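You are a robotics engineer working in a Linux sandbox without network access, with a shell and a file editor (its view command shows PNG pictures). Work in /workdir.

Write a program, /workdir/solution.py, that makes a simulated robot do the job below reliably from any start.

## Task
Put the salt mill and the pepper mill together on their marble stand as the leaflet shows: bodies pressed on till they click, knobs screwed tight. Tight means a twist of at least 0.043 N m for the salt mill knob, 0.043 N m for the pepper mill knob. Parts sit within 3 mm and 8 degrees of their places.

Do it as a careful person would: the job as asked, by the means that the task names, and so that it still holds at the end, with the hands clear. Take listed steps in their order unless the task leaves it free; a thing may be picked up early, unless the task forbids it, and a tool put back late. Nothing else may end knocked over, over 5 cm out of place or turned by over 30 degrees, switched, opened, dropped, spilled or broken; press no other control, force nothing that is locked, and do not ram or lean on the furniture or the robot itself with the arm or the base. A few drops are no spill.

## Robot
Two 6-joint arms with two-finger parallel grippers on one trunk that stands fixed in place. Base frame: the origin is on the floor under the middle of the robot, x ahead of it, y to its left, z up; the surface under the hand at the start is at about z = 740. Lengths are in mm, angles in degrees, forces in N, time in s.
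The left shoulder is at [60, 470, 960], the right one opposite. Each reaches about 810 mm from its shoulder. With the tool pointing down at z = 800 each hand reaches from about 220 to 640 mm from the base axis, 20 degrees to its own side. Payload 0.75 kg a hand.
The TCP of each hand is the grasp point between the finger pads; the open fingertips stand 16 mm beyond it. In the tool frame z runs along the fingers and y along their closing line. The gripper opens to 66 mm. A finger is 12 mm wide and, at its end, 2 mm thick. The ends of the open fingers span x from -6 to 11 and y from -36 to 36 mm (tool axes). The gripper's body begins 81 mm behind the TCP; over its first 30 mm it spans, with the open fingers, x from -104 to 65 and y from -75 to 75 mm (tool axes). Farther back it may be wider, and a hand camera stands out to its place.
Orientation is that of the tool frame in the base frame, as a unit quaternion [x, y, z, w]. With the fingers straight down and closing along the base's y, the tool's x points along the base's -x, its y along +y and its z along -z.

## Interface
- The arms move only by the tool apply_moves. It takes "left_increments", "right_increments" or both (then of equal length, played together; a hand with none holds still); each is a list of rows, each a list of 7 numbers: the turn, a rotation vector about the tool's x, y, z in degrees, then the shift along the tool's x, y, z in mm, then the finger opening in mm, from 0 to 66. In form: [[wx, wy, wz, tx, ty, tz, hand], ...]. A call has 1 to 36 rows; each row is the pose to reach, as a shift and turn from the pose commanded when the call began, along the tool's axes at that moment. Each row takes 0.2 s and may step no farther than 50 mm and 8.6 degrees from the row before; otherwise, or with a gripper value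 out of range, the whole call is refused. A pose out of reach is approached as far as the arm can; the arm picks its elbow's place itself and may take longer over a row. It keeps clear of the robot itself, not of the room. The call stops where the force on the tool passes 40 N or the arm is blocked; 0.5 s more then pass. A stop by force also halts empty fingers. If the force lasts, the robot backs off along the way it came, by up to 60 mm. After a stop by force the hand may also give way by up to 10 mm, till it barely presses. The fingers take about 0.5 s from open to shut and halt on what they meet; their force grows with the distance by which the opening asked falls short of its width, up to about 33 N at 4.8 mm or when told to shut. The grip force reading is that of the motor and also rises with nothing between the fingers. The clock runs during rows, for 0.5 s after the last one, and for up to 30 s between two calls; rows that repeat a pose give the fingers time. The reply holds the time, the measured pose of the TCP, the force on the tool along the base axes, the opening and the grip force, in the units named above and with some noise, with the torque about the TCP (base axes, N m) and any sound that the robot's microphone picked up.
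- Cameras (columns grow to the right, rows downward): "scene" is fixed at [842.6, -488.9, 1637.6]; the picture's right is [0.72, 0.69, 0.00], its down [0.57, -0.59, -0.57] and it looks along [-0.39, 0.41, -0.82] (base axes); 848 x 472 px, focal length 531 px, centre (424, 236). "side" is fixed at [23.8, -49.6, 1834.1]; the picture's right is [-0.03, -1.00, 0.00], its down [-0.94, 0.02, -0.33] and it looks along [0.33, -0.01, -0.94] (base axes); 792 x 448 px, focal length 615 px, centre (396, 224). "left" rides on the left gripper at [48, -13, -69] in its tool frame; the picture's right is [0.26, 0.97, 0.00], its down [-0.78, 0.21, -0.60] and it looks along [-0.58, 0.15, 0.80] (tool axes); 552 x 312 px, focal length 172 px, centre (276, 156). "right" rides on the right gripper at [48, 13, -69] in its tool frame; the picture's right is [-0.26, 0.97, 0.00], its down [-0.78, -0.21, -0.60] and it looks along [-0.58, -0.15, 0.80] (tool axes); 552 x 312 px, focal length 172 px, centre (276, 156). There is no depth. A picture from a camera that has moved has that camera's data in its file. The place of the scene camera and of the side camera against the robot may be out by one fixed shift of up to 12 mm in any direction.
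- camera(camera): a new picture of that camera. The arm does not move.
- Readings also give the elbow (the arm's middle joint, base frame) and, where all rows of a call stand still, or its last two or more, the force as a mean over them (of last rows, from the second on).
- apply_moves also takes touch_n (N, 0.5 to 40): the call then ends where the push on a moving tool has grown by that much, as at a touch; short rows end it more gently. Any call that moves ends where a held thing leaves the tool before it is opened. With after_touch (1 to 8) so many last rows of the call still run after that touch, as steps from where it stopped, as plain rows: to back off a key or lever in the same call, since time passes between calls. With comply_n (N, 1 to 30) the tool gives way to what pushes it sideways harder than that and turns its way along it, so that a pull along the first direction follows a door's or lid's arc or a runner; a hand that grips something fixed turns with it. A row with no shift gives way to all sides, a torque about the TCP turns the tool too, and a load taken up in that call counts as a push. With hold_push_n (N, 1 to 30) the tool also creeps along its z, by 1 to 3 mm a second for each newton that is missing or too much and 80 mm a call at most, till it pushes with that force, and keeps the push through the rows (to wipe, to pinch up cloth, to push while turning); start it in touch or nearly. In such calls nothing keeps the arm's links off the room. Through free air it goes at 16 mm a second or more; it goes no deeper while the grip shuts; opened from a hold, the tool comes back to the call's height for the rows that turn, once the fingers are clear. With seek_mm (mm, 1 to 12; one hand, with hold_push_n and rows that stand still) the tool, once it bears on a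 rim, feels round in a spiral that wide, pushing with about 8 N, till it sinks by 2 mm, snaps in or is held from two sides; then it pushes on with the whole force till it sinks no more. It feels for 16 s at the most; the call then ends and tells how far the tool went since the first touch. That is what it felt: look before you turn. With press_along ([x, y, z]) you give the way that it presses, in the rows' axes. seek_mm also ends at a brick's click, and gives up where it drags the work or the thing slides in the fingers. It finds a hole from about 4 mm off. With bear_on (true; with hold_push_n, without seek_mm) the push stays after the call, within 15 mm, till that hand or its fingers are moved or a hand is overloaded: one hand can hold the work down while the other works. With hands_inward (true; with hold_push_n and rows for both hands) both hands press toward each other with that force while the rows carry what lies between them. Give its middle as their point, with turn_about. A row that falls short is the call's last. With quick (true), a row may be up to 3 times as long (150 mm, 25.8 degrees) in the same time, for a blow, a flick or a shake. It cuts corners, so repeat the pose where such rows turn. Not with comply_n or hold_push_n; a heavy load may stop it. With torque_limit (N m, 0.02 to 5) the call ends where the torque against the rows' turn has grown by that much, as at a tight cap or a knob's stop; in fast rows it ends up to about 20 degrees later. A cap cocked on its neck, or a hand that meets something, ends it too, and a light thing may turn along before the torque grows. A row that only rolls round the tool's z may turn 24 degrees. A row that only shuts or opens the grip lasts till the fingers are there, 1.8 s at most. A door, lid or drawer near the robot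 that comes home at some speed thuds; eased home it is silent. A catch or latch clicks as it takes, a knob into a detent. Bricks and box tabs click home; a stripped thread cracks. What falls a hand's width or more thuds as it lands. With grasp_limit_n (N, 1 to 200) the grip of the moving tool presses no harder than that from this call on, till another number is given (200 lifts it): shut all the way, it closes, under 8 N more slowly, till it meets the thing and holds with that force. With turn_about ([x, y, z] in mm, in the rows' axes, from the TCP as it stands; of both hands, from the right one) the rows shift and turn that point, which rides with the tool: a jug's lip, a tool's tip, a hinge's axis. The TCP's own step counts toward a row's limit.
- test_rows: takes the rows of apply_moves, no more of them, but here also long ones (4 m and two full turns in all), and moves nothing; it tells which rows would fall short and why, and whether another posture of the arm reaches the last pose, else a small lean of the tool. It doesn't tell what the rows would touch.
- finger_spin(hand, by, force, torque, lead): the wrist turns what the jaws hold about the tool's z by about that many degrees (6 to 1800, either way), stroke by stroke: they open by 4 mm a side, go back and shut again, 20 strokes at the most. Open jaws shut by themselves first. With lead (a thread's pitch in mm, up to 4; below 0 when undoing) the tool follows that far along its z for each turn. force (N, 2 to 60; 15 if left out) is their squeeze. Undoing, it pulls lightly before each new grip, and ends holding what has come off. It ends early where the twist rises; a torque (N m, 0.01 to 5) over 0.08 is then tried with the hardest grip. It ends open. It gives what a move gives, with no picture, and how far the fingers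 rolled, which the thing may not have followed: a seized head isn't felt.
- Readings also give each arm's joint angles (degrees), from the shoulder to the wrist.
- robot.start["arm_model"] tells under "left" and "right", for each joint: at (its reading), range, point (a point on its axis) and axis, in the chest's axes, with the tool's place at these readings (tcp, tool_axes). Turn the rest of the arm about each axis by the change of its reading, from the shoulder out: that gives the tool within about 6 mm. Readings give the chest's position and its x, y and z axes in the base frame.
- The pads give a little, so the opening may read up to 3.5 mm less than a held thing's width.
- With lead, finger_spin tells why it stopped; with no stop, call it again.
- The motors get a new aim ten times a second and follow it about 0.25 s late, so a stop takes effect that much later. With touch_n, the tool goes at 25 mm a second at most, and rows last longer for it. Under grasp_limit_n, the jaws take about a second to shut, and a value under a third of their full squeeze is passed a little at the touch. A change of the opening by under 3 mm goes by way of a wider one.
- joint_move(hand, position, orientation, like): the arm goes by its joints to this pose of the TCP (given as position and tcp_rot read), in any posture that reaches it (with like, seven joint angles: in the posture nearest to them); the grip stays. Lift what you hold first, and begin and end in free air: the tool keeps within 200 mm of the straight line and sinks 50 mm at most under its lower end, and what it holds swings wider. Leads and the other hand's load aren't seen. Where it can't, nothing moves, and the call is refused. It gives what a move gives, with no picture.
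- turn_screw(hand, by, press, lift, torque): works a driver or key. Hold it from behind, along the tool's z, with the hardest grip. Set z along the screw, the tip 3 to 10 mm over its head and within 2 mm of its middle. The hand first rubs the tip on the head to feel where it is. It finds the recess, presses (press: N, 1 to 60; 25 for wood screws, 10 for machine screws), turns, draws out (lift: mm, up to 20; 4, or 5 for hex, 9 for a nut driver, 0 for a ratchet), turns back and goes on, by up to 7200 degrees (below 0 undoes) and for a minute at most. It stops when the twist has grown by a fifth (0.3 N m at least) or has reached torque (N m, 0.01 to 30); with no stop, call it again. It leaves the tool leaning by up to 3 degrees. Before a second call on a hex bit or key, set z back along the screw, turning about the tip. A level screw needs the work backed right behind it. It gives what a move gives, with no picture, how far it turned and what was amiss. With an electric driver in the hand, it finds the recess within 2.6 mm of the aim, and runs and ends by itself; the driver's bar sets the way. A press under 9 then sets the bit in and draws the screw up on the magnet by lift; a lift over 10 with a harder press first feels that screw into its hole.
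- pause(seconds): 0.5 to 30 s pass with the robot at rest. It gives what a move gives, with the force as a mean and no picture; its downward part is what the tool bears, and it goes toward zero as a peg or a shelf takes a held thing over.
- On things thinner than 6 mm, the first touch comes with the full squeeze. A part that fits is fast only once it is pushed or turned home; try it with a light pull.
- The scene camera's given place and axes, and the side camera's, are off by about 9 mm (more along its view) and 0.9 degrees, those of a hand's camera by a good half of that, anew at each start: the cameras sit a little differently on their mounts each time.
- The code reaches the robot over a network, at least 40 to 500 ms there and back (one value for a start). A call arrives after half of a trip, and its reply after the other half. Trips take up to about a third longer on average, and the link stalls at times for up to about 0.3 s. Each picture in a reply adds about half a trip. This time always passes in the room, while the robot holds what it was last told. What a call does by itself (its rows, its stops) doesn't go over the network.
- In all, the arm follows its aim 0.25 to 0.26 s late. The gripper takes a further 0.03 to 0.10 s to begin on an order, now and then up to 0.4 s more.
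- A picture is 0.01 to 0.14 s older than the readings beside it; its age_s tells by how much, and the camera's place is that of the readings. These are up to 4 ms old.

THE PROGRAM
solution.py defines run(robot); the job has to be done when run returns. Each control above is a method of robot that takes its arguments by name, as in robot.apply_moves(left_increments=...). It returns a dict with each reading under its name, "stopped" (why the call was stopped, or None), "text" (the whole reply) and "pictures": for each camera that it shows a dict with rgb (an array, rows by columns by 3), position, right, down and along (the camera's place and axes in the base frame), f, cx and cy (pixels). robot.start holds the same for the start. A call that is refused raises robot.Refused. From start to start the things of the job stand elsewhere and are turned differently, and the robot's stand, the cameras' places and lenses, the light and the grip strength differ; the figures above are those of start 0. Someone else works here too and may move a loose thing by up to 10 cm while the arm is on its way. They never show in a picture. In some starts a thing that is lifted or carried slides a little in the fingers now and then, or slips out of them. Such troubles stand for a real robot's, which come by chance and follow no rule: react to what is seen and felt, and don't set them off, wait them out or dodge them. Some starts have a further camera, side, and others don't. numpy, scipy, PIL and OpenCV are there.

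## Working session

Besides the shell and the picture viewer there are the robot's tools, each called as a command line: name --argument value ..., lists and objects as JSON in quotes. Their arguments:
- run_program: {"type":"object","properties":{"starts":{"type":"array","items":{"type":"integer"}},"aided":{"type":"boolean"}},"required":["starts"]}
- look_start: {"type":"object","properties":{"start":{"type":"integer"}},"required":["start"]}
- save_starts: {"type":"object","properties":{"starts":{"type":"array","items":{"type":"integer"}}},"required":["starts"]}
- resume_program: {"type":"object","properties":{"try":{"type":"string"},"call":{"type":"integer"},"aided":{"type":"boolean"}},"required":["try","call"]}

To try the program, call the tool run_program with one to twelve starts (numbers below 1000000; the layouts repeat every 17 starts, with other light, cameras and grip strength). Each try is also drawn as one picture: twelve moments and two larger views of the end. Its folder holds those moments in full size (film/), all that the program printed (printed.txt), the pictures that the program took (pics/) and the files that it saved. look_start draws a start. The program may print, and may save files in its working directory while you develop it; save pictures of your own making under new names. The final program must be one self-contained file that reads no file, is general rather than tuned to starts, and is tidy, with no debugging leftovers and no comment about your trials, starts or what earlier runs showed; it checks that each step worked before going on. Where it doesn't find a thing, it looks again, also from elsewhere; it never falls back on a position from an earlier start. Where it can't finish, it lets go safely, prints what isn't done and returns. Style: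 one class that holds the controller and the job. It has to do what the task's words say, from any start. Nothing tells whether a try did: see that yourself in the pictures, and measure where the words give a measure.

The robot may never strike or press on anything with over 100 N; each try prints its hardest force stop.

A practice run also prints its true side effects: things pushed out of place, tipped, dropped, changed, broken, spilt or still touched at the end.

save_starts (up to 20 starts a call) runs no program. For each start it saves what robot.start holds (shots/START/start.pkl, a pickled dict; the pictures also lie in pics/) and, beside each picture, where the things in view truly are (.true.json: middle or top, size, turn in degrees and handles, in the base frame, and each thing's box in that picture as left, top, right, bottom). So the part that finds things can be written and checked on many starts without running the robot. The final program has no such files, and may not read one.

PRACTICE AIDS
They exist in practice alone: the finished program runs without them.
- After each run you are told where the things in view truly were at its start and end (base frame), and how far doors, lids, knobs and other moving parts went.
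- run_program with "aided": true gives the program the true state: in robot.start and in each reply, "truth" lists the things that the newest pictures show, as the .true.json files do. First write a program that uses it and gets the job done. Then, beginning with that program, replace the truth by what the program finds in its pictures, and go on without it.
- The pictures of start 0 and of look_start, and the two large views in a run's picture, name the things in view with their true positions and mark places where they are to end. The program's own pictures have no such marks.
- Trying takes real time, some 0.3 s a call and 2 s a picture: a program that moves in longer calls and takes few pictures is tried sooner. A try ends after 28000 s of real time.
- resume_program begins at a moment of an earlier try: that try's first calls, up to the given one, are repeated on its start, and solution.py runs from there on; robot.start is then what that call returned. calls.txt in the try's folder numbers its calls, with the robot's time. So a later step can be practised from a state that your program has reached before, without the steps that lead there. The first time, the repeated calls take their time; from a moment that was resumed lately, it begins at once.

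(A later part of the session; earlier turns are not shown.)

```bash
cd /workdir/dev; wc -l src/*; cat ed.py; cat build.py; cat src/e_see*
```

```text
   201 src/a_geom.py
   435 src/b_shape.py
   122 src/c_core.py
   123 src/d_move.py
   408 src/e_see.py
   248 src/f_plan.py
   509 src/g_job.py
  2046 total
def sub(f,a,b):
    p='/workdir/dev/src/'+[x for x in __import__('os').listdir('/workdir/dev/src') if x.startswith(f)][0]
    s=open(p).read(); assert s.count(a)==1,(f,s.count(a),a); open(p,'w').write(s.replace(a,b))
def put(f,name,text):
    """replace method `name` by text"""
    import re
    p='/workdir/dev/src/'+[x for x in __import__('os').listdir('/workdir/dev/src') if x.startswith(f)][0]
    s=open(p).read(); a=s.index('    def '+name+'('); m=re.search(r'\n(    def |    # ---|    @|\ndef )',s[a+5:]); b=a+5+m.start()+1 if m else len(s)
    open(p,'w').write(s[:a]+(text.strip('\n')+'\n\n' if text.strip() else '')+s[b:])
import glob,sys
src=''.join(open(f).read()+('' if i<1 else '\n') for i,f in enumerate(sorted(glob.glob('/workdir/dev/src/*.py'))))
import re
src=re.sub(r'\n{3,}(?=    )','\n\n',src); src=re.sub(r'\n{4,}','\n\n\n',src).rstrip('\n')+'\n'
if 'clean' not in sys.argv:
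    src="import os\nos.environ['OMP_NUM_THREADS']=os.environ['OPENBLAS_NUM_THREADS']='1'\n"+src+open('/workdir/dev/trace.py').read()+''.join(open('/workdir/dev/'+f).read() for f in sys.argv[1:] if f.endswith('.py'))
compile(src,'solution.py','exec'); open('/workdir/solution.py','w').write(src); print(len(src.splitlines()),'lines')
    # ------------------------------------------------------------ seeing

    def picture(self, arm):
        picture = self.robot.camera(camera=arm.side)["pictures"][arm.side]
        self.doubt(arm.tool, READING_SPREAD)
        view = new_view(picture["rgb"], float(picture["f"]), np.float32([picture["cx"], picture["cy"]]) - 0.5,
                        arm=arm, joints=arm.joints, width=arm.width)
        self.cover(view, self.arms)
        return view

    def cover(self, view, arms):
        """Notes where grippers stand in a picture, and how far off."""
        view.camera = self.frame(view.arm.camera)
        view.cover[:] = np.inf
        for arm in arms:
            own = arm is view.arm
            pieces = [finger for piece in FINGER for finger in both_fingers(piece, view.width if own else arm.width)]
            for piece in pieces + ([] if own else PALM):
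                points = apply(invert(view.camera) @ self.frame(arm.tool), piece)
                if points[:, 2].min() > 5 or own:
                    hull = cv2.convexHull(np.round(project(view, points) * 4).astype(np.int32))
                    layer = cv2.fillConvexPoly(np.zeros(view.cover.shape, np.uint8), hull, 1, shift=2)
                    layer = cv2.polylines(layer, [hull], True, 1, 4, shift=2) > 0
                    view.cover[layer] = np.minimum(view.cover[layer], 0 if own else points[:, 2].mean() - 25)

    def visible(self, view, form, local, but=None):
        """The edges of a shape that no gripper and no known thing hides."""
        edges = edges_of(view, form, local)
        depth = apply(local, form.middle)[2] if form.box is None else edges.points[:, 2]
        edges = keep(edges, in_sight(view, edges.pixels, depth) & (edges.points[:, 2] > 20))
        back, sight = invert(self.frame(view.arm.camera)), apply(local, form.middle)
        for other in self.things:
            place = back @ self.frame(other)
            if other is not but and other.kind in ("board", "stand"):
                eye, points = invert(place)[:3, 3], apply(invert(place), edges.points)
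                level = points + (eye - points) * (points[:, 2:] / (points[:, 2:] - eye[2]))
                over = [(np.abs(some[:, :2]) < other.form.box[1, :2]).all(1) for some in (points, level)]
                edges = keep(edges, over[0] | ~over[1] | (points[:, 2] > 0))
            if other is not but and other.form.solids and len(edges.own):
                middle = apply(place, other.form.middle)
                apart = np.arccos(np.clip(unit(middle) @ unit(sight), -1, 1))
                if apart < 1.3 * (other.form.size / norm(middle) + form.size / norm(sight)):
                    eye, points = invert(place)[:3, 3], apply(invert(place), edges.points)
                    hidden = [blocks(solid, eye - at, points - at) for at, solid in other.form.solids]
                    edges = keep(edges, ~np.any(hidden, 0))
        return edges

    def fit_edges(self, view, node, form, local, spread, steps):
        """Fits a shape to a picture, near a pose in the camera's axes. Gives the match and what it tells."""
        edges, depth = self.visible(view, form, local, node), apply(local, form.middle)[2]
        if len(edges.own) < 10:
            return None
        if steps is None:
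            field, codes = view.field, doubled(edges.across)
        else:
            field = np.dstack([cv2.Sobel(steps, cv2.CV_32F, 1, 0), cv2.Sobel(steps, cv2.CV_32F, 0, 1)])
            codes = -edges.across
        field = field * (view.cover > depth)[..., None]
        step = best_step(view, field, edges.points, codes, point_rates(edges, local), spread, self.random)
        for window in (2.5, 1.5):
            edges = self.visible(view, form, local @ twist(step), node)
            if len(edges.own) < 10:
                return None
            rates = pixel_rates(view, edges.points, point_rates(edges, local @ twist(step)))
            rates = (edges.across[..., None] * rates).sum(1)
            offsets, weights = find_edges(view, edges, window)
            offsets += rates @ step
            for width in (0.6 * window, 0.4 * window, 0.4 * window):
                trust = weights / (1 + ((offsets - rates @ step) / width) ** 2) ** 2
                information, pull = weigh_edges(rates, edges.across, offsets, trust)
                step = spread @ np.linalg.solve(np.eye(6) + information @ spread, pull)
        return Record(match=trust.mean() * (1.4 if form.coiled else 1), information=information, pull=pull)

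    def track(self, view, node, form=None, steps=None, least=0.3):
        """Fits a node's edges to a picture and, if they match, takes that in.

        With steps, an image in which the shape is brighter than its ground, the first search uses that.
        Gives the match, from 0 to 1, or None if too little of the node is in sight.
        """
        form = form or node.form
        local, slope = self.relation(node, view.arm.camera)
        middle = apply(local, form.middle)
        beside = np.any(np.abs(middle[:2]) > middle[2] * view.centre / view.focal + 2 * form.size)
        if beside or middle[2] < 30 or form.coiled and middle[2] > 195:
            return None
        fits = [self.fit_edges(view, node, variant, local, slope @ self.cov @ slope.T, steps)
                for variant in {"shaft": SHAFTS, "spring": COILS}.get(node.kind, [form])]
        best = max(filter(None, fits), key=lambda fit: fit.match, default=None)
        if best and best.match > least:
            self.absorb(slope, best.information, best.pull)
        return best and best.match

    # ------------------------------------------------------------ calibrating

    def new_thing(self, kind, frame, spread, mill=None):
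        """Adds a thing, or puts back one that was lost, with all that stands on it."""
        thing = next((lost for lost in self.lost if (lost.kind, lost.mill) == (kind, mill)), None)
        if thing:
            self.reset(thing, None, frame, spread)
        else:
            thing = self.new_node(kind, None, frame, spread, form=SHAPES[kind], mill=mill)
        thing.fitted = False
        self.things += [thing] + [other for other in self.lost if other.parent is thing]
        self.lost = [other for other in self.lost if other is not thing and other.parent is not thing]
        return thing

    def lose(self, thing):
        """Notes that a thing is no longer where it was."""
        self.attach(thing, None)
        self.lost += [other for other in self.things if other is thing or other.parent is thing]
        self.things = [other for other in self.things if other is not thing and other.parent is not thing]

    def all_of(self, kind):
        return [thing for thing in self.things if thing.kind == kind]

    def revisit(self, views):
        """Goes through earlier pictures, each with its arm as it was then."""
        now = [arm.joints for arm in self.arms]
        for view in views:
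            self.read_joints(view.arm, view.joints)
            yield view
            view.camera = self.frame(view.arm.camera)
        for arm, joints in zip(self.arms, now):
            self.read_joints(arm, joints)

    def find_fingers(self, arm, views):
        """Places a camera on its hand by the fingers, which stay dark where the rest changes."""
        brightest = np.sort([view.rgb for view in views], 0)[-3:].mean(0)
        view = new_view(brightest, views[0].focal, views[0].centre, arm=arm)
        view.noise = views[0].noise
        if (self.track(view, arm.tool, finger_shape(views[0].width), -view.image[..., 0], 0.5) or 0) < 0.5:
            raise RuntimeError(f"the {arm.side} camera does not show its fingers as expected")

    def on_plane(self, view, height, step):
        """Where a level grid over the work area lies in a picture, and which of its points are seen."""
        x, y = np.meshgrid(*(np.arange(low, high, step) for low, high in AREA), indexing="ij")
        points = apply(invert(view.camera), np.c_[x.ravel(), y.ravel(), np.full(x.size, height)]).reshape(*x.shape, 3)
        pixels = project(view, points)
        return pixels, in_sight(view, pixels, points[..., 2]) & (points[..., 2] > 20) & (norm(points) < 520)

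    def find_boards(self, views):
        """The two boards are the large patches that are redder than the table and as bright."""
        votes, counts = 0, 0.5
        for view in views:
            pixels, seen = self.on_plane(view, BOARD_TOP, 4)
            light, red = np.moveaxis(lookup(view.image, pixels)[..., :2], -1, 0)
            bright = seen & (light > np.percentile(light[seen], 75) - 0.45)
            view.wood = np.clip(view.image[..., 1] - np.percentile(red[bright], 15), 0.04, 0.16)
            votes, counts = votes + (bright & (lookup(view.wood, pixels) > 0.1)), counts + seen
        wood = cv2.morphologyEx((votes / counts > 0.4).astype(np.uint8), cv2.MORPH_OPEN, np.ones((7, 7)))
        for contour in cv2.findContours(wood, cv2.RETR_EXTERNAL, cv2.CHAIN_APPROX_NONE)[0]:
            corners = cv2.boxPoints(cv2.minAreaRect(contour))[:, ::-1] * 4 + AREA[:, 0]
            short, long = sorted(np.diff(corners[:3], axis=0), key=norm)
            if abs(norm(long) - 270) < 55 and abs(norm(short) - 240) < 55:
                frame = pose([*corners.mean(0), BOARD_TOP], about(2, np.arctan2(long[1], long[0]) / RAD))
                self.new_thing("board", frame, [15, 15, 0.2, 0.1, 0.1, 6])

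    def calibrate(self, views):
        """Learns the arms' and cameras' errors from the fingers and the boards."""
        for arm in self.arms:
            self.find_fingers(arm, [view for view in views if view.arm is arm])
        for view in self.revisit(views):
            self.cover(view, [view.arm])
        self.find_boards(views)
        if not self.all_of("board"):
            raise RuntimeError("the boards are not in sight")
        pairs = [(view, board) for view in views for board in self.all_of("board")]
        pairs.sort(key=lambda pair: -len(self.visible(pair[0], pair[1].form, invert(pair[0].camera) @ pair[1].local).own))
        for _ in range(2):
            for view, (_, board) in zip(self.revisit([view for view, _ in pairs]), pairs):
                self.track(view, board, steps=view.wood, least=0.35)

    # ------------------------------------------------------------ finding

    def clearance_from(self, thing, points):
        """Distance of points from a thing's box or bounding cylinder; below 0 inside it."""
        own, form = apply(invert(self.frame(thing)), points), thing.form
        if form.box is None:
            out = np.stack([norm(own[..., :2]) - np.interp(own[..., 2], *form.girth),
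                            np.abs(own[..., 2] - form.height / 2) - form.height / 2], -1)
        else:
            out = np.abs(own - form.box.mean(0)) - (form.box[1] - form.box[0]) / 2
        return norm(np.maximum(out, 0)) + np.minimum(out.max(-1), 0)

    def ground(self, places):
        """Height of the surface at some places, and how far each is from a step in it."""
        height, margin = np.full(len(places), TABLE), np.full(len(places), 99.0)
        for slab in self.all_of("board") + self.all_of("stand"):
            frame = self.frame(slab)
            out = (np.abs((places[:, :2] - frame[:2, 3]) @ frame[:2, :2]) - slab.form.box[1, :2]).max(1)
            height[out < 0], margin = frame[2, 3], np.minimum(margin, np.abs(out))
        return height, margin

    def resting(self, form, places, tilts):
        """Poses of a part with its middle over some places, tilted about level axes, on what lies there."""
        tilts = np.where(np.abs(norm(tilts)[:, None] - 90) < 30, unit(tilts) * form.lying, tilts)
        axes = turn(np.c_[tilts, np.zeros(len(tilts))])
        sine, cosine = norm(axes[:, :2, 2]), axes[:, 2, 2]
        corners = form.solids[0][1].corners
        lowest = (cosine[:, None] * corners[:, 1] - sine[:, None] * corners[:, 0]).min(1)
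        origins = places - axes[:, :2, 2] * form.height / 2
        foot = origins + np.where((sine < 0.9)[:, None], unit(axes[:, :2, 2]) * form.radius * (sine > 0.1)[:, None],
                                  places - origins)
        return pose(np.c_[origins, self.ground(foot)[0] - lowest], axes)

    def explain(self, views, things):
        """Takes known things out of the pictures, so that the search for others ignores them."""
        for view in views:
            for thing in things:
                local = invert(view.camera) @ self.frame(thing)
                for corners in thing.form.hulls:
                    points = apply(local, corners)
                    if points[:, 2].min() > 10:
                        hull = cv2.convexHull(np.round(project(view, points) * 4).astype(np.int32))
                        cv2.fillConvexPoly(view.free, hull, 0, shift=2)
                        cv2.polylines(view.free, [hull], True, 0, 3, shift=2)
            view.clues = {}

    def unexplained(self, views):
        """A 2 mm map of how far each place is from edges that run every way, as those of a part do."""
        total, count = 0, 0.5
        for view in views:
            field = view.field * view.free[..., None]
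            mixed = cv2.GaussianBlur(norm(field), (0, 0), 2.5) - norm(cv2.GaussianBlur(field, (0, 0), 2.5))
            pixels, seen = self.on_plane(view, BOARD_TOP + 4, 2)
            free = lookup(view.free, pixels) * seen
            total, count = total + lookup(mixed, pixels) * free, count + free
        return 2 * cv2.distanceTransform((total / count < 0.05).astype(np.uint8), cv2.DIST_L2, 3)

    def match(self, views, form, frames, blur):
        """How well a shape's edges show in the nearest pictures, at poses close to one another."""
        total, count = 0, 25 / (1 + blur) + np.zeros(len(frames))
        typical = frames[norm(frames[:, :3, 3] - frames[:, :3, 3].mean(0)).argmin()]
        backs = invert(np.array([view.camera for view in views]))
        middles, used = apply(backs @ typical, form.middle), 0
        limits = middles[:, 2:] * views[0].centre / views[0].focal + form.size + 20
        facing = (middles[:, 2] > 50) & (np.abs(middles[:, :2]) < limits).all(1) & (norm(middles) < 480 + form.size)
        for i in np.flatnonzero(facing)[np.argsort(norm(middles[facing]))]:
            view = views[i]
            if used > 5 and form.box is None:
                break
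            if blur not in view.clues:
                clues = np.dstack([view.field * view.free[..., None], view.free, view.free]).astype(np.float32)
                view.clues[blur] = cv2.GaussianBlur(clues, (0, 0), blur) if blur else clues
            edges = edges_of(view, form, backs[i] @ typical, 2.5 + 2 * blur)
            rows = (backs[i, :3] @ frames).astype(np.float32).reshape(-1, 4)
            points = (rows[:, :3] @ edges.own.T.astype(np.float32) + rows[:, 3:]).reshape(len(frames), 3, -1)
            values = lookup(view.clues[blur], project(view, points.swapaxes(1, 2)))
            codes = doubled(edges.across).astype(np.float32)
            total += values[..., 0] @ codes[:, 0] + values[..., 1] @ codes[:, 1]
            count += values[..., 2].sum(1)
            used += values[..., 2].mean() ** 3
        return total / count

    def polish(self, views, kind, frames_of, guess, spread, blurs):
        """Improves the numbers that give a pose by trying others around them."""
        for blur in blurs:
            tries = guess + np.r_[0 * guess[None], self.random.standard_normal((100, len(guess))) * spread]
            frames = frames_of(tries)
            match = self.match(views, SHAPES[kind], frames, blur)
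            guess, spread = tries[match.argmax()], spread * 0.6
        return Record(kind=kind, frame=frames[match.argmax()], match=match.max())

    def candidates(self, views, kind, distance, tilts, rest=None):
        """The best poses of a round shape among the places that are still unexplained."""
        def frames_of(tries):
            if rest is not None:
                return pose(np.c_[tries[:, :2], np.full(len(tries), rest)])
            return self.resting(form, tries[:, :2], tries[:, 2:])

        form = SHAPES[kind]
        step = float(np.clip(form.size / 6, 2.5, 5)) if rest is None else 3.0
        places = np.stack(grid(*(np.arange(low, high - 2, step) for low, high in AREA)), 1)
        cells = ((places - AREA[:, 0]) / 2).astype(int)
        places = places[distance[cells[:, 0], cells[:, 1]] < 0.55 * form.size]
        tiles = np.unique(places // 100, axis=0, return_inverse=True)[1].ravel()
        rows, found = [np.zeros((0, 5))], []
        for tile in np.unique(tiles):
            for tilt in tilts:
                here = places[tiles == tile]
                if 5 < norm(tilt) < 70:
                    here = here[self.ground(here)[1] < form.radius + 2]
                if len(here):
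                    guesses = np.c_[here, np.tile(tilt, (len(here), 1))]
                    rows.append(np.c_[guesses, self.match(views, form, frames_of(guesses), 1 if step < 4 else 2)])
        rows = np.concatenate(rows)
        for low, high in ((0, 5), (5, 70), (70, 181)):
            alike = rows[(norm(rows[:, 2:4]) >= low) & (norm(rows[:, 2:4]) < high)]
            for _ in range(14):
                if len(alike) and alike[:, 4].max() > 0.07:
                    guess = alike[alike[:, 4].argmax(), :4]
                    alike = alike[norm(alike[:, :2] - guess[:2]) > 0.8 * form.size]
                    spread = np.array([0.6 * step] * 2 + [8.0 * (low > 0)] * 2)
                    found.append(self.polish(views, kind, frames_of, guess, spread, (1, 1, 1, 0, 0)))
        return found

    def tone(self, views, frame, radius, height):
        """Mean brightness and colour, against the table's, on a circle round the z of a pose."""
        circle = about(2, np.arange(0, 360, 15))[:, :, 0] * radius + UP * height
        values = []
        for view in views:
            points = apply(invert(view.camera) @ frame, circle)
            pixels = project(view, points)
            seen = (lookup(view.free, pixels[None])[0] > 0) & (points[:, 2] > 50) & (norm(points) < 480)
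            values += list(lookup(view.image, pixels[None])[0][seen] - view.table)
        return np.mean(values or [np.zeros(3)], 0)

    def leaflet_candidates(self, views):
        def frames_of(tries):
            return pose(np.c_[tries[:, :2], np.full(len(tries), TABLE + 1.5)],
                        about(2, tries[:, 2]) @ about(1, LEAFLET_LEAN))

        form, found = SHAPES["leaflet"], []
        for heading in range(-12, 13, 4):
            tries = np.stack(grid(np.arange(480.0, 780, 5), np.arange(-240, 240, 6), [heading]), 1)
            guess = tries[self.match(views, form, frames_of(tries), 2).argmax()]
            found.append(self.polish(views, "leaflet", frames_of, guess, np.array([4, 4, 2.0]), (2, 1, 1, 0)))
        return found

    def stand_candidates(self, views, distance):
        """Poses of the stand from pairs of seats, of which that of the salt mill is the brighter."""
        def frames_of(tries):
            return pose(np.c_[tries[:, :2], np.full(len(tries), STAND_TOP)], about(2, tries[:, 2]))

        seat, found = SHAPES["seat"], []
        seats = self.candidates(views, "seat", distance, STANDING[:1], STAND_TOP)
        for first in sorted(seats, key=lambda fit: -fit.match)[:5]:
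            others = first.frame @ pose(about(2, np.arange(0, 360, 0.5)) @ (SEATS["pepper"] - SEATS["salt"]))
            pair = [first.frame, others[self.match(views, seat, others, 1).argmax()]]
            pepper, salt = (frame[:3, 3] for frame in sorted(pair, key=lambda at: self.tone(views, at, 29.4, 5)[0]))
            heading = np.arctan2(*(pepper - salt)[1::-1]) / RAD
            guess = np.r_[(salt - about(2, heading) @ SEATS["salt"])[:2], heading]
            found.append(self.polish(views, "stand", frames_of, guess, np.ones(3), (1, 0, 0)))
        return found

    def thing(self, kind, mill=None):
        return next((thing for thing in self.things if (thing.kind, thing.mill) == (kind, mill)), None)

    def missing(self):
        """Kind and mill of each thing whose place is not known."""
        wanted = [("leaflet", None), ("stand", None)] + [(kind, mill) for kind in TONES for mill in SEATS]
        riding = [(thing.kind, thing.mill) for thing in self.lost if thing.parent]
        return [name for name in wanted if not self.thing(*name) and name not in riding]

    def merit(self, views, fit, mill):
        """How likely a fit is to be that mill's part, by its edges, its colour and how it lies."""
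        if mill is None:
            return fit.match - 0.35
        circle, *tones = TONES[fit.kind]
        light, yellow = self.tone(views, fit.frame, *circle)[[0, 2]] - tones[list(SEATS).index(mill)]
        own_side = 1e-5 * fit.frame[1, 3] * (1 if mill == "salt" else -1)
        return (fit.match - (0.17 if fit.kind == "spring" else 0.25) - 0.04 * (lean(fit.frame) > 1) + own_side
                - max(abs(light) - 0.27, 0) - 2 * max(abs(yellow) - 0.11, 0))

    def choose(self, views, fits):
        """Adds, for the missing things, the fits that are best together and do not overlap."""
        options = [(self.merit(views, fit, mill), fit, mill) for fit in fits
                   for kind, mill in self.missing() if kind == fit.kind]
        options = [option for option in options if option[0] > 0]
        if not options:
            return []
        merits, fits, mills = zip(*options)
        axes = np.array([apply(fit.frame, np.outer([0.4, 1, 1.6], SHAPES[fit.kind].middle)) for fit in fits])
        radii = np.array([getattr(SHAPES[fit.kind], "radius", 0) for fit in fits])
        gaps = norm(axes[:, None, :, None] - axes[None, :, None]).min((2, 3))
        rivals = np.eye(len(fits))[np.argwhere(np.triu(gaps < 0.8 * (radii[:, None] + radii), 1))].sum(1)
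        namesakes = [[(fit.kind, mill) == name for fit, mill in zip(fits, mills)] for name in self.missing()]
        chosen = milp(-np.array(merits), integrality=1, constraints=LinearConstraint(np.r_[rivals, namesakes], ub=1)).x
        added, known = [], len(self.things)
        for i in np.flatnonzero(chosen > 0.5):
            loose = lean(fits[i].frame) > 1 or fits[i].kind == "shaft"
            spread = [2, 2, 0.3 + loose, 0.2 + 3 * loose, 0.2 + 3 * loose, 1]
            added.append(self.new_thing(fits[i].kind, fits[i].frame, spread, mills[i]))
            added[-1].merit = merits[i]
        self.explain(views, self.things[known:])
        return added

    def find_things(self, views):
        """Searches the pictures for all that is missing, then fits the new things to them."""
        for view in views:
            view.free = cv2.erode(np.isinf(view.cover).astype(np.uint8), np.ones((3, 3)), borderValue=0)
            pixels, seen = self.on_plane(view, TABLE, 10)
            bare = lookup(view.image, pixels)[seen]
            bare = bare[bare[:, 0] > np.percentile(bare[:, 0], 75) - 0.45]
            view.table = np.median(bare[bare[:, 1] < np.percentile(bare[:, 1], 10) + 0.06], 0)
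        self.explain(views, [thing for thing in self.things if thing.kind != "board"])
        known, kinds = len(self.things), {kind for kind, _ in self.missing()}
        if "leaflet" in kinds:
            self.choose(views, self.leaflet_candidates(views))
        if "stand" in kinds:
            self.choose(views, self.stand_candidates(views, self.unexplained(views)))
        if "shaft" in kinds:
            fits = self.candidates(views, "shaft", self.unexplained(views), STANDING[:1], BOARD_TOP + 2)
            for shaft in self.choose(views, [fit for fit in fits if fit.match > 0.33]):
                if not self.thing("socket", shaft.mill):
                    socket = self.new_thing("socket", shifted(shaft.local, -2 * UP), [1, 1, 0.3, 0, 0, 0], shaft.mill)
                    self.explain(views, [socket])
        distance, fits = self.unexplained(views), []
        for kind, tilts in REST_TILTS.items():
            if kind in dict(self.missing()):
                shown = [coil_view(view, 250) for view in views] if SHAPES[kind].coiled else views
                fits += self.candidates(shown, kind, distance, tilts)
        self.choose(views, fits)
        for view in self.revisit(views):
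            for thing in self.things[known:]:
                if thing.kind != "socket" and not thing.parent:
                    self.track(view, thing)
        return [thing for thing in self.things[known:] if thing.kind in PARTS and not thing.parent]
```

```bash
cd /workdir/dev; cat src/g_job.py
```

```text
    # ------------------------------------------------------------ taking stock

    def withdraw(self, arm):
        """Takes a hand out from among the things, by the way that was planned for it."""
        way, arm.way_out = arm.way_out, []
        if way:
            self.relax(arm)
            if not arm.held and arm.opening < arm.span:
                self.grip(arm, arm.span)
            self.glide(arm, *way, pace=12.0, free=False)

    def park(self, *arms):
        for arm in arms:
            self.withdraw(arm)
        for arm in arms:
            if np.abs(arm.joints - self.parked(arm)).max() > 6:
                self.travel(arm, self.parked(arm))

    def survey(self, jitter=0.0, near=None):
        """Pictures of the table, or of what lies near some places, by the free hands and from above everything."""
        self.park(*self.arms)
        self.floor, views = ABOVE_ALL, []
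        try:
            for arm, mirror in zip(self.arms, (1, -1)):
                outlooks = OUTLOOKS + jitter * self.random.uniform(-1, 1, OUTLOOKS.shape) * [25, 40, 20, 5]
                for x, y, heading, tilt in outlooks * [1, mirror, mirror, 1]:
                    joints, awkward = self.joints_for(arm, pose([x, y, ABOVE_ALL + 35], pointing(heading, tilt)), 1)
                    wanted = near is None or norm(near - [x + 40, y]).min() < 260
                    if wanted and np.isfinite(awkward) and not arm.held:
                        self.grip(arm, 66)
                        self.travel(arm, joints)
                        views.append(self.picture(arm))
                self.park(arm)
        finally:
            self.floor = TABLE
        return views

    def close_looks(self, part):
        """Pictures of a part from two sides."""
        point, views = apply(self.frame(part), part.form.middle), []
        for arm in sorted(self.arms, key=lambda arm: norm(SHOULDERS[arm.side] - point)):
            while len(views) < 2 and not arm.held:
                joints = self.plan_view(arm, point, 110, 40, views[0].camera[:3, 3] if views else None)
                if joints is None:
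                    break
                self.travel(arm, joints)
                views.append(self.picture(arm))
            self.park(arm)
        return views

    def identify(self, views):
        """Finds the missing things in some pictures; parts that are not plain to see there get a closer look."""
        doubtful = [part for part in self.find_things(views) if part.merit < 0.33 or lean(self.frame(part)) > 5]
        for part in doubtful:
            views += self.close_looks(part)
        for part in doubtful:
            self.lose(part)
        if doubtful:
            self.find_things(views)

    def search(self):
        """Looks for what is missing: around where it was, then over the whole table from new places."""
        places = [self.frame(thing)[:2, 3] for thing in self.lost if not thing.parent]
        for near in [np.array(places)] * bool(places) + [None, None]:
            views = self.survey(near is None, near) if self.missing() else []
            if views:
                self.identify(views)
        self.given_up = self.missing()

    def take_stock(self):
        views = self.survey()
        if not self.all_of("board"):
            self.calibrate(views)
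        self.identify(views)

    def locate(self, kind, mill):
        """A part that is needed now, with the stand and all other things in their known places."""
        needed = [(kind, mill), ("stand", None)]
        if any(name in needed or name not in self.given_up for name in self.missing()):
            self.search()
        for name in needed:
            if not self.thing(*name):
                raise RuntimeError(f"the {name[0]} is not to be found")
        return self.thing(kind, mill)

    # ------------------------------------------------------------ picking

    def around(self, place, reach):
        """The loose parts near a place."""
        return [thing for thing in self.things if thing.kind in PARTS and not thing.parent
                and norm((self.frame(thing)[:3, 3] - place)[:2]) < reach]

    def confirm(self, arm, part):
        """Looks at a part and at its neighbours; fails if one of them has gone."""
        view, place = self.picture(arm), self.frame(part)[:3, 3]
        for thing in [part] + [other for other in self.around(place, 160) if other is not part]:
            match = self.track(view, thing)
            if match is not None and match < (PRESENT if thing is part else GONE):
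                self.lose(thing)
                raise RuntimeError(f"the {thing.kind} is not where it was")

    def reach(self, arm, part, hold, opening, *others):
        """Brings open fingers round a part, in a pose given in the part's axes, looking on the way."""
        arm.span, arm.way_out = opening, [self.frame(arm.tool)]
        for way in (30, 5):
            self.glide(arm, backed(self.frame(part) @ hold, way), pace=12.0)
            view = self.picture(arm)
            matches = [self.track(view, thing) for thing in (part, *others)]
            if matches[0] is not None and matches[0] < GONE and not part.fitted:
                self.lose(part)
                raise RuntimeError(f"the {part.kind} is not where it was")
        self.settle(arm, self.frame(part) @ hold)

    def settle(self, arm, goal):
        """Brings the fingertips to a near pose."""
        for _ in range(4):
            tool = self.frame(arm.tool)
            if norm((goal - tool)[:3, 3]) > 0.7 or norm(turn_of(goal[:3, :3] @ tool[:3, :3].T)) > 1.5:
                self.nudge(arm, tool, goal, (0.4, 0.5, 1, 1))

    def pinch(self, arm, kind, force):
        """Shuts the fingers; fails unless they meet something as wide as that part."""
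        self.grip(arm, 0, force)
        if abs(arm.width - PARTS[kind].width) > 4:
            raise RuntimeError(f"the fingers have missed the {kind}")

    def loosen(self, part, slack):
        """A held part may have slid or swivelled between the pads by about this much."""
        self.doubt(part, slack * np.array([1, 0.2, 1, 0.5, 1.5, 0.5]), invert(part.local) @ PINCH)

    def pick(self, part, plan):
        """Takes a part up."""
        arm, frame, height = plan.arm, self.frame(part), PARTS[part.kind].hold
        self.grip(arm, plan.opening)
        self.travel(arm, plan.joints)
        on_edge = self.ground(frame[None, :3, 3])[1][0] < part.form.radius + 3
        self.doubt(part, [1.5] * 3 + [1 + 9 * on_edge] * 2 + [0], pose(part.form.middle))
        self.confirm(arm, part)
        frame = self.frame(part)
        lift, bend = self.lift_for(frame), np.sign(arm.joints[4:5])
        if self.rate_picks(arm, frame[None] @ plan.hold, bend, plan.opening, lift)[1][0] > plan.pick_cost + 6:
            raise RuntimeError(f"the {part.kind} has to be taken another way")
        self.reach(arm, part, plan.hold, plan.opening)
        self.pinch(arm, part.kind, 8 if part.form.coiled else 25)
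        self.attach(part, arm.tool)
        arm.held, part.fitted = part, False
        axis, pinched = part.local[:3, 2], apply(part.local, UP * height)
        axes = turn(np.cross(axis, unit(axis * [1, 0, 1])) / RAD) @ part.local[:3, :3]
        part.local = pose(pinched * [1, 0, 1] - height * axes[:, 2], axes)
        arm.way_out = [shifted(self.frame(arm.tool), UP * way) for way in (8, lift)]
        self.withdraw(arm)
        self.loosen(part, 2.0)
        self.track(self.picture(arm), part)

    # ------------------------------------------------------------ putting

    def plan_put(self, arm, goal, rise):
        """The postures by which a hand can lower what it holds onto a goal, and then leave it."""
        puts = self.plan_puts(arm, arm.held, invert(arm.held.local)[None], goal, rise)
        if not np.isfinite(puts.cost.min()):
            raise RuntimeError(f"the {arm.held.kind} cannot be put down as it is held")
        return puts.joints[puts.cost.argmin()]

    def let_go(self, arm, parent=None):
        """Opens the fingers and leaves the part that they held."""
        part, arm.held = arm.held, None
        self.attach(part, parent)
        arm.span, arm.way_out = opening_for(part.kind), retreat_from(self.frame(arm.tool))
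        self.withdraw(arm)

    def set_down(self, arm, goal):
        """Puts what a hand holds in a resting pose on a free spot."""
        part = arm.held
        self.travel(arm, self.plan_put(arm, goal, HOVER)[0])
        self.loosen(part, 1.5)
        self.track(self.picture(arm), part)
        frame = self.frame(part)
        goal = pose(goal[:3, 3], turn(np.cross(frame[:3, 2], goal[:3, 2]) / RAD) @ frame[:3, :3])
        arm.way_out = [self.frame(arm.tool)]
        self.glide(arm, shifted(goal, 6 * UP) @ invert(part.local), pace=10.0)
        for height in (2, -2.5):
            self.nudge(arm, self.frame(part), shifted(goal, height * UP), (1, 0.5, 1, 3), free=False)
        self.let_go(arm)
        self.doubt(part, [1.5] * 3 + [2, 2, 0])
        self.confirm(arm, part)

    def relay(self, part, goal, rise):
        """Moves a part to a free spot from which it can be taken to a goal."""
        plan, stop = self.plan_relay(part, goal, rise)
        self.pick(part, plan)
        self.set_down(plan.arm, stop)
        self.park(*self.arms)

    def on_axis(self, mill, guide, height):
        """The point of a mill's axis at a height above the stand, going by the stand or by one of the parts."""
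        if guide == "stand":
            return apply(self.frame(self.thing(guide)), SEATS[mill] + UP * height)
        if not self.thing(guide, mill):
            raise RuntimeError(f"the {guide} is not in its place")
        return apply(self.frame(self.thing(guide, mill)), UP * (height - PARTS[guide].rest))

    def destination(self, part):
        """Where the fingers let a part go, and how far above that its way down begins."""
        spec = PARTS[part.kind]
        return pose(self.on_axis(part.mill, "stand", spec.release)), spec.gates[0][0] + HOVER - spec.release

    def offset(self, part, guide):
        """How far a part's bottom is beside its mill's axis, and how high above the stand."""
        bottom = self.frame(part)[:3, 3]
        height = bottom[2] - self.on_axis(part.mill, guide, 0)[2]
        return (bottom - self.on_axis(part.mill, guide, height))[:2], height

    def watch(self, arms, part, slack=0.3):
        """Looks at a part and at what stands of its mill; gives each thing's best match."""
        if any(arm.held is part for arm in self.arms):
            self.loosen(part, slack)
        things = [self.thing("stand")] + [thing for thing in self.things if thing.mill == part.mill and thing.fitted]
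        things += [] if part.fitted else [part]
        matches = {}
        for arm in arms:
            view = self.picture(arm)
            for thing in things:
                match = self.track(view, thing)
                if match is not None:
                    matches[thing.kind] = max(match, matches.get(thing.kind, 0))
        return matches

    def steer(self, arm, part, guide, height, aside=(0, 0), free=True):
        """Takes a held part, upright, to a near height on its mill's axis."""
        frame = self.frame(part)
        goal = pose(self.on_axis(part.mill, guide, height) + [*aside, 0], upright(frame) @ frame[:3, :3])
        self.nudge(arm, frame, goal, (0.3, 0.8, 0.7, 3), free)

    def descend(self, arm, part, guide, bottom, step, aside=(0, 0), free=False):
        """Lowers a held part along its mill's axis, unless it is held up; gives the height that it has got to."""
        now = self.offset(part, guide)[1]
        for height in np.linspace(now, bottom, int(abs(now - bottom) / step) + 2)[1:]:
            self.steer(arm, part, guide, height, aside, free)
            now = self.offset(part, guide)[1]
            if now > height + 4 + 0.3 * step:
                break
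        return now

    def align(self, arms, part, guide, height, slack, aside):
        """Corrects a held part's place above a gate until the pictures show it upright and within the slack."""
        for _ in range(4):
            self.steer(arms[0], part, guide, height, aside)
            self.watch(arms, part)
            beside, now = self.offset(part, guide)
            if norm(beside - aside) < slack and abs(now - height) < 3 and lean(self.frame(part)) < 0.5 + slack:
                return

    def thread(self, arms, part, gate, guide, slack):
        """Gets a held part through a gate: lines it up, pushes lightly and, if it sits on the rim, tries beside."""
        arm, release = arms[0], PARTS[part.kind].release
        for aside in slack * np.r_[np.zeros((3, 2)), headings_at(0.9, 5), headings_at(1.8, 7)]:
            self.align(arms, part, guide, gate + 4, slack, aside)
            if self.descend(arm, part, guide, max(gate - 8, release - 3), 4.5, aside) < gate - 5:
                return
            self.watch(arms, part, 0.8)
            if self.offset(part, guide)[1] < max(gate - 3, release + 2.2):
                return
            self.steer(arm, part, guide, gate + 5, aside, free=False)
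        raise RuntimeError(f"the {part.kind} does not go on")

    def lower(self, arms, part, guide, bottom):
        """Lowers a part that is on the shaft; where it catches, it is lined up anew."""
        for _ in range(4):
            height = self.descend(arms[0], part, guide, bottom - 1, 12)
            if height < bottom + 4.5:
                return
            self.thread(arms, part, height, guide, 1.2)
        raise RuntimeError(f"the {part.kind} does not go down")

    def twist_home(self, arms, top):
        """Turns a held top to and fro, pushing lightly, until its square hole drops over the shaft."""
        arm, rest = arms[0], PARTS["top"].rest
        self.lower(arms, top, "shaft", rest + 18)
        self.descend(arm, top, "shaft", rest + 6, 4)
        tool, angles = self.frame(arm.tool), np.arange(-90, 91, 7.5)
        pivot = pose(self.frame(top)[:3, 3])
        tools = pivot @ pose(axes=about(2, angles)) @ invert(pivot) @ tool
        paths, bends = np.stack([tools, shifted(tools, -14 * UP)], 1), np.full(len(angles), np.sign(arm.joints[4]))
        cost = self.rate(arm, paths, bends, opening_for("top"), ignore=[top])[1]
        blocked = np.r_[-97.5, angles[(cost > cost[12] + 8) & (angles != 0)], 97.5]
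        near, far = sorted([blocked[blocked < 0].max() + 7.5, blocked[blocked > 0].min() - 7.5], key=abs)
        near *= abs(far) < 90
        for start, end in ((0, near), (near, far)):
            for angle in np.linspace(start, end, round(abs(end - start) / 7.5) + 1)[1:]:
                height = self.offset(top, "shaft")[1]
                if height < rest + 10:
                    return
                turned = about(2, angle) @ tool[:3, :3] @ top.local[:3, :3]
                goal = pose(self.on_axis(top.mill, "shaft", height - 4), turned)
                self.command(arm, self.aims_for(arm, [self.joints_for(arm, goal @ invert(top.local))[0]]))

    def clicked(self):
        return self.sounds[-1:] == ["snap"]

    def press(self, arm, part):
        """Pushes a held part down, harder and harder, until the body under it clicks."""
        tool = self.frame(arm.tool)
        for depth in (4, 7, 10, 14, 18, 23):
            if not self.clicked():
                self.glide(arm, shifted(tool, -depth * UP), free=False)
        if not self.clicked():
            raise RuntimeError(f"the {part.mill} body does not click")

    def post_watcher(self, arm, part, height, path):
        """Sends the other hand to look at a mill from the side; gives the arms whose cameras see it."""
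        watcher, point = self.other(arm), self.on_axis(part.mill, "stand", height)
        joints = self.plan_view(watcher, point, 110, 60, self.frame(arm.camera)[:3, 3], path)
        if joints is None:
            return [arm]
        self.grip(watcher, 66)
        self.travel(watcher, joints)
        return [arm, watcher]

    def insert(self, arm, part):
        """Puts a held part on its mill."""
        spec, stand = PARTS[part.kind], self.thing("stand")
        path = self.plan_put(arm, *self.destination(part))
        self.travel(arm, path[0])
        arms = self.post_watcher(arm, part, spec.watch, path)
        matches = self.watch(arms, part, 1.5)
        if max(matches.get(kind, 0) for kind in ("stand", "foot", "shaft")) < GONE:
            self.lose(stand)
            raise RuntimeError("the stand is not where it was")
        gate, guide, slack = spec.gates[0]
        self.steer(arm, part, guide, gate + 18)
        self.watch(arms, part, 0.8)
        arm.way_out = [self.frame(arm.tool)]
        self.descend(arm, part, guide, gate + 9, 15, free=True)
        self.thread(arms, part, gate, guide, slack)
        if part.kind == "body":
            self.sounds = ["pop"]
        for gate, guide, slack in spec.gates[1:]:
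            self.lower(arms, part, guide if gate < 20 else "shaft", gate + 8)
            self.thread(arms, part, gate, guide, slack)
        if part.kind == "top":
            self.twist_home(arms, part)
        if self.offset(part, guide)[1] > spec.release + 2.2:
            self.lower(arms, part, guide, spec.release)
        if self.sounds[-1:] == ["pop"] and part.kind != "knob":
            self.press(arm, part)
        self.let_go(arm, stand)
        self.inspect(arms, part)

    def inspect(self, arms, part):
        """Checks by the pictures that a part has come to rest in its place, and takes that in."""
        spec, stand = PARTS[part.kind], self.thing("stand")
        seat = SEATS[part.mill] + UP * spec.rest
        place = (part.local[:3, 3] + seat) / 2 if spec.release < spec.rest + 5 else seat
        self.reset(part, stand, pose([*place[:2], seat[2]], upright(part.local) @ part.local[:3, :3]), [1, 1, 1.2, 2, 2, 0])
        part.fitted = False
        matches = [self.watch(arms, part).get(part.kind) for _ in range(2)]
        if part.kind not in ("ring", "spring") and max([GONE] * (None in matches) + list(filter(None, matches))) < GONE:
            self.lose(part)
            raise RuntimeError(f"the {part.kind} has not stayed on the mill")
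        off = part.local[:3, 3] - seat
        if norm(off[:2]) > 2.5 + 0.02 * spec.rest or abs(off[2]) > 3 or lean(part.local) > 4 + 4 * (spec.rest > 5):
            if np.isfinite(self.pick_cost(part, self.frame(part))):
                self.attach(part, None)
                raise RuntimeError(f"the {part.kind} does not sit right")
        part.fitted = True
        if part.kind in ("top", "knob"):
            shaft = self.thing("shaft", part.mill)
            self.take_in(part, shaft, part.form.height * (part.kind == "top"), UP * 150, [0.4, 0.4, 99])
        else:
            self.take_in(part, stand, 0, seat, [0.8, 0.8, 0.5])
        if part.kind not in ("shaft", "knob"):
            self.take_in(part, stand, 100, seat + UP * 100, [1.2, 1.2, 99])

    def fell_into_place(self, kind, mill):
        """Whether a part that was lost above its mill has slid down the shaft to where it belongs."""
        part = next((part for part in self.lost if (part.kind, part.mill) == (kind, mill) and not part.parent), None)
        if not part or not self.thing("stand") or norm(self.offset(part, "stand")[0]) > 8:
            return False
        stand = self.thing("stand")
        self.new_thing(kind, pose(self.on_axis(mill, "stand", PARTS[kind].rest)), [1, 1, 1, 2, 2, 0], mill)
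        matches = []
        for view in self.revisit(self.close_looks(part)):
            self.track(view, stand)
            matches.append(self.track(view, part) or 0)
        if max(matches, default=0) < PRESENT:
            self.lose(part)
            return False
        self.attach(part, stand)
        part.fitted = kind != "body" or self.clicked()
        return part.fitted

    def fit(self, kind, mill):
        """One of the leaflet's steps, for one mill."""
        if self.fell_into_place(kind, mill):
            return
        for relays_left in (2, 1, 0):
            part = self.locate(kind, mill)
            goal, rise = self.destination(part)
            plan = self.plan_transfer(part, self.frame(part), goal, rise)
            if plan.cost < AWKWARD or np.isfinite(plan.cost) and not relays_left:
                break
            self.relay(part, goal, rise)
        else:
            raise RuntimeError(f"the {kind} cannot be gripped")
        self.pick(part, plan)
        self.insert(plan.arm, part)

    def hemmed_in(self):
        """The parts that no hand could get at when their turn comes, with the mills built so far."""
        parts = [self.thing(kind, mill) for kind in PARTS for mill in SEATS]
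        parts = [(part, part.local) for part in parts if part and not part.parent]
        found = []
        for part, frame in parts:
            near = min(norm((frame[:3, 3] - self.on_axis(mill, "stand", 0))[:2]) for mill in SEATS) < 190
            if near and part.kind not in ("foot", "shaft") and self.pick_cost(part, frame) > 9:
                found.append(part)
            part.local = pose(self.on_axis(part.mill, "stand", PARTS[part.kind].rest))
        for part, frame in parts:
            part.local = frame
        return found

    def make_room(self, kind, mill):
        part = self.locate(kind, mill)
        self.relay(part, *self.destination(part))

    # ------------------------------------------------------------ screwing

    def tighten(self, mill):
        """Screws a knob down in strokes against the mill's top, until it has stopped sinking and resists."""
        top, knob = self.thing("top", mill), self.thing("knob", mill)
        plan = self.plan_screwing(top)
        still, moving = plan.hands
        for hand in plan.hands:
            self.grip(hand.arm, SCREWING[hand.kind].opening)
            self.travel(hand.arm, hand.joints)
            self.watch([hand.arm], knob)
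            self.reach(hand.arm, top, hand.hold, SCREWING[hand.kind].opening, knob)
            if hand is still:
                self.pinch(hand.arm, hand.kind, SCREWING[hand.kind].force)
                self.relax(hand.arm)
        arm, spec, sweep = moving.arm, SCREWING[moving.kind], STROKE_STEP * (len(plan.stroke) - 1) / 360
        turns, seated = 0, 0
        while seated < 1.5:
            if turns > 14:
                raise RuntimeError(f"the {mill} knob does not go down")
            tools = self.frame(top) @ plan.stroke
            self.settle(arm, tools[0])
            self.pinch(arm, moving.kind, spec.force)
            arm.way_out = [backed(self.frame(arm.tool), 70)]
            self.glide(arm, *shifted(tools[1:], -UP * (moving.kind == "knob")), free=False)
            self.twists = arm.moment[2], still.arm.moment[2]
            self.grip(arm, spec.opening)
            self.glide(arm, *tools[-2::-1])
            self.doubt(knob, [0.1, 0.1, 0.5, 0.2, 0.2, 0])
            self.watch(self.arms, knob)
            gap = apply(invert(self.frame(top)), self.frame(knob)[:3, 3])[2] - top.form.height
            self.gap = gap
            turns += sweep
            seated += sweep * (turns > 6 and gap < 1.2)
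        self.withdraw(arm)
        if self.sounds[-1:] == ["pop"]:
            self.press(still.arm, top)

    # ------------------------------------------------------------ the job

    def tidy_up(self):
        """Gets the hands empty and out of the way."""
        self.park(*self.arms)
        for arm in self.arms:
            for goal in self.resting_places(arm.held) if arm.held else ():
                try:
                    self.set_down(arm, goal)
                except RuntimeError as trouble:
                    print(f"Setting down: {trouble}.")
                self.park(arm)
                if not arm.held:
                    break

    def persist(self, name, step, *arguments, attempts=6):
        """Does a step, beginning it anew whenever it fails; tells whether it was done."""
        for _ in range(attempts):
            try:
                self.tidy_up()
                step(*arguments)
                return True
            except (RuntimeError, self.robot.Refused) as trouble:
                print(f"{name}: {trouble}.")
        return False

    def run(self):
        steps = [(f"{mill} {kind}", self.fit, kind, mill) for kind in PARTS for mill in SEATS]
        for mill, place in zip(SEATS, (len(steps) - 1, len(steps) + 1)):
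            steps.insert(place, (f"{mill} knob's tightening", self.tighten, mill))
        undone, stuck = [], set()
        if not self.persist("Looking round", self.take_stock, attempts=3):
            stuck = set(SEATS)
        elif self.thing("stand"):
            for part in self.hemmed_in():
                self.persist("Making room", self.make_room, part.kind, part.mill, attempts=3)
        for step in steps:
            if step[-1] in stuck or not self.persist(*step):
                stuck.add(step[-1])
                undone.append(step[0])
        self.persist("Clearing the hands", self.tidy_up, attempts=3)
        print("Not done: " + ", ".join(undone) + "." if undone else "Both mills are together, their knobs tight.")


def run(robot):
    MillJob(robot).run()
```

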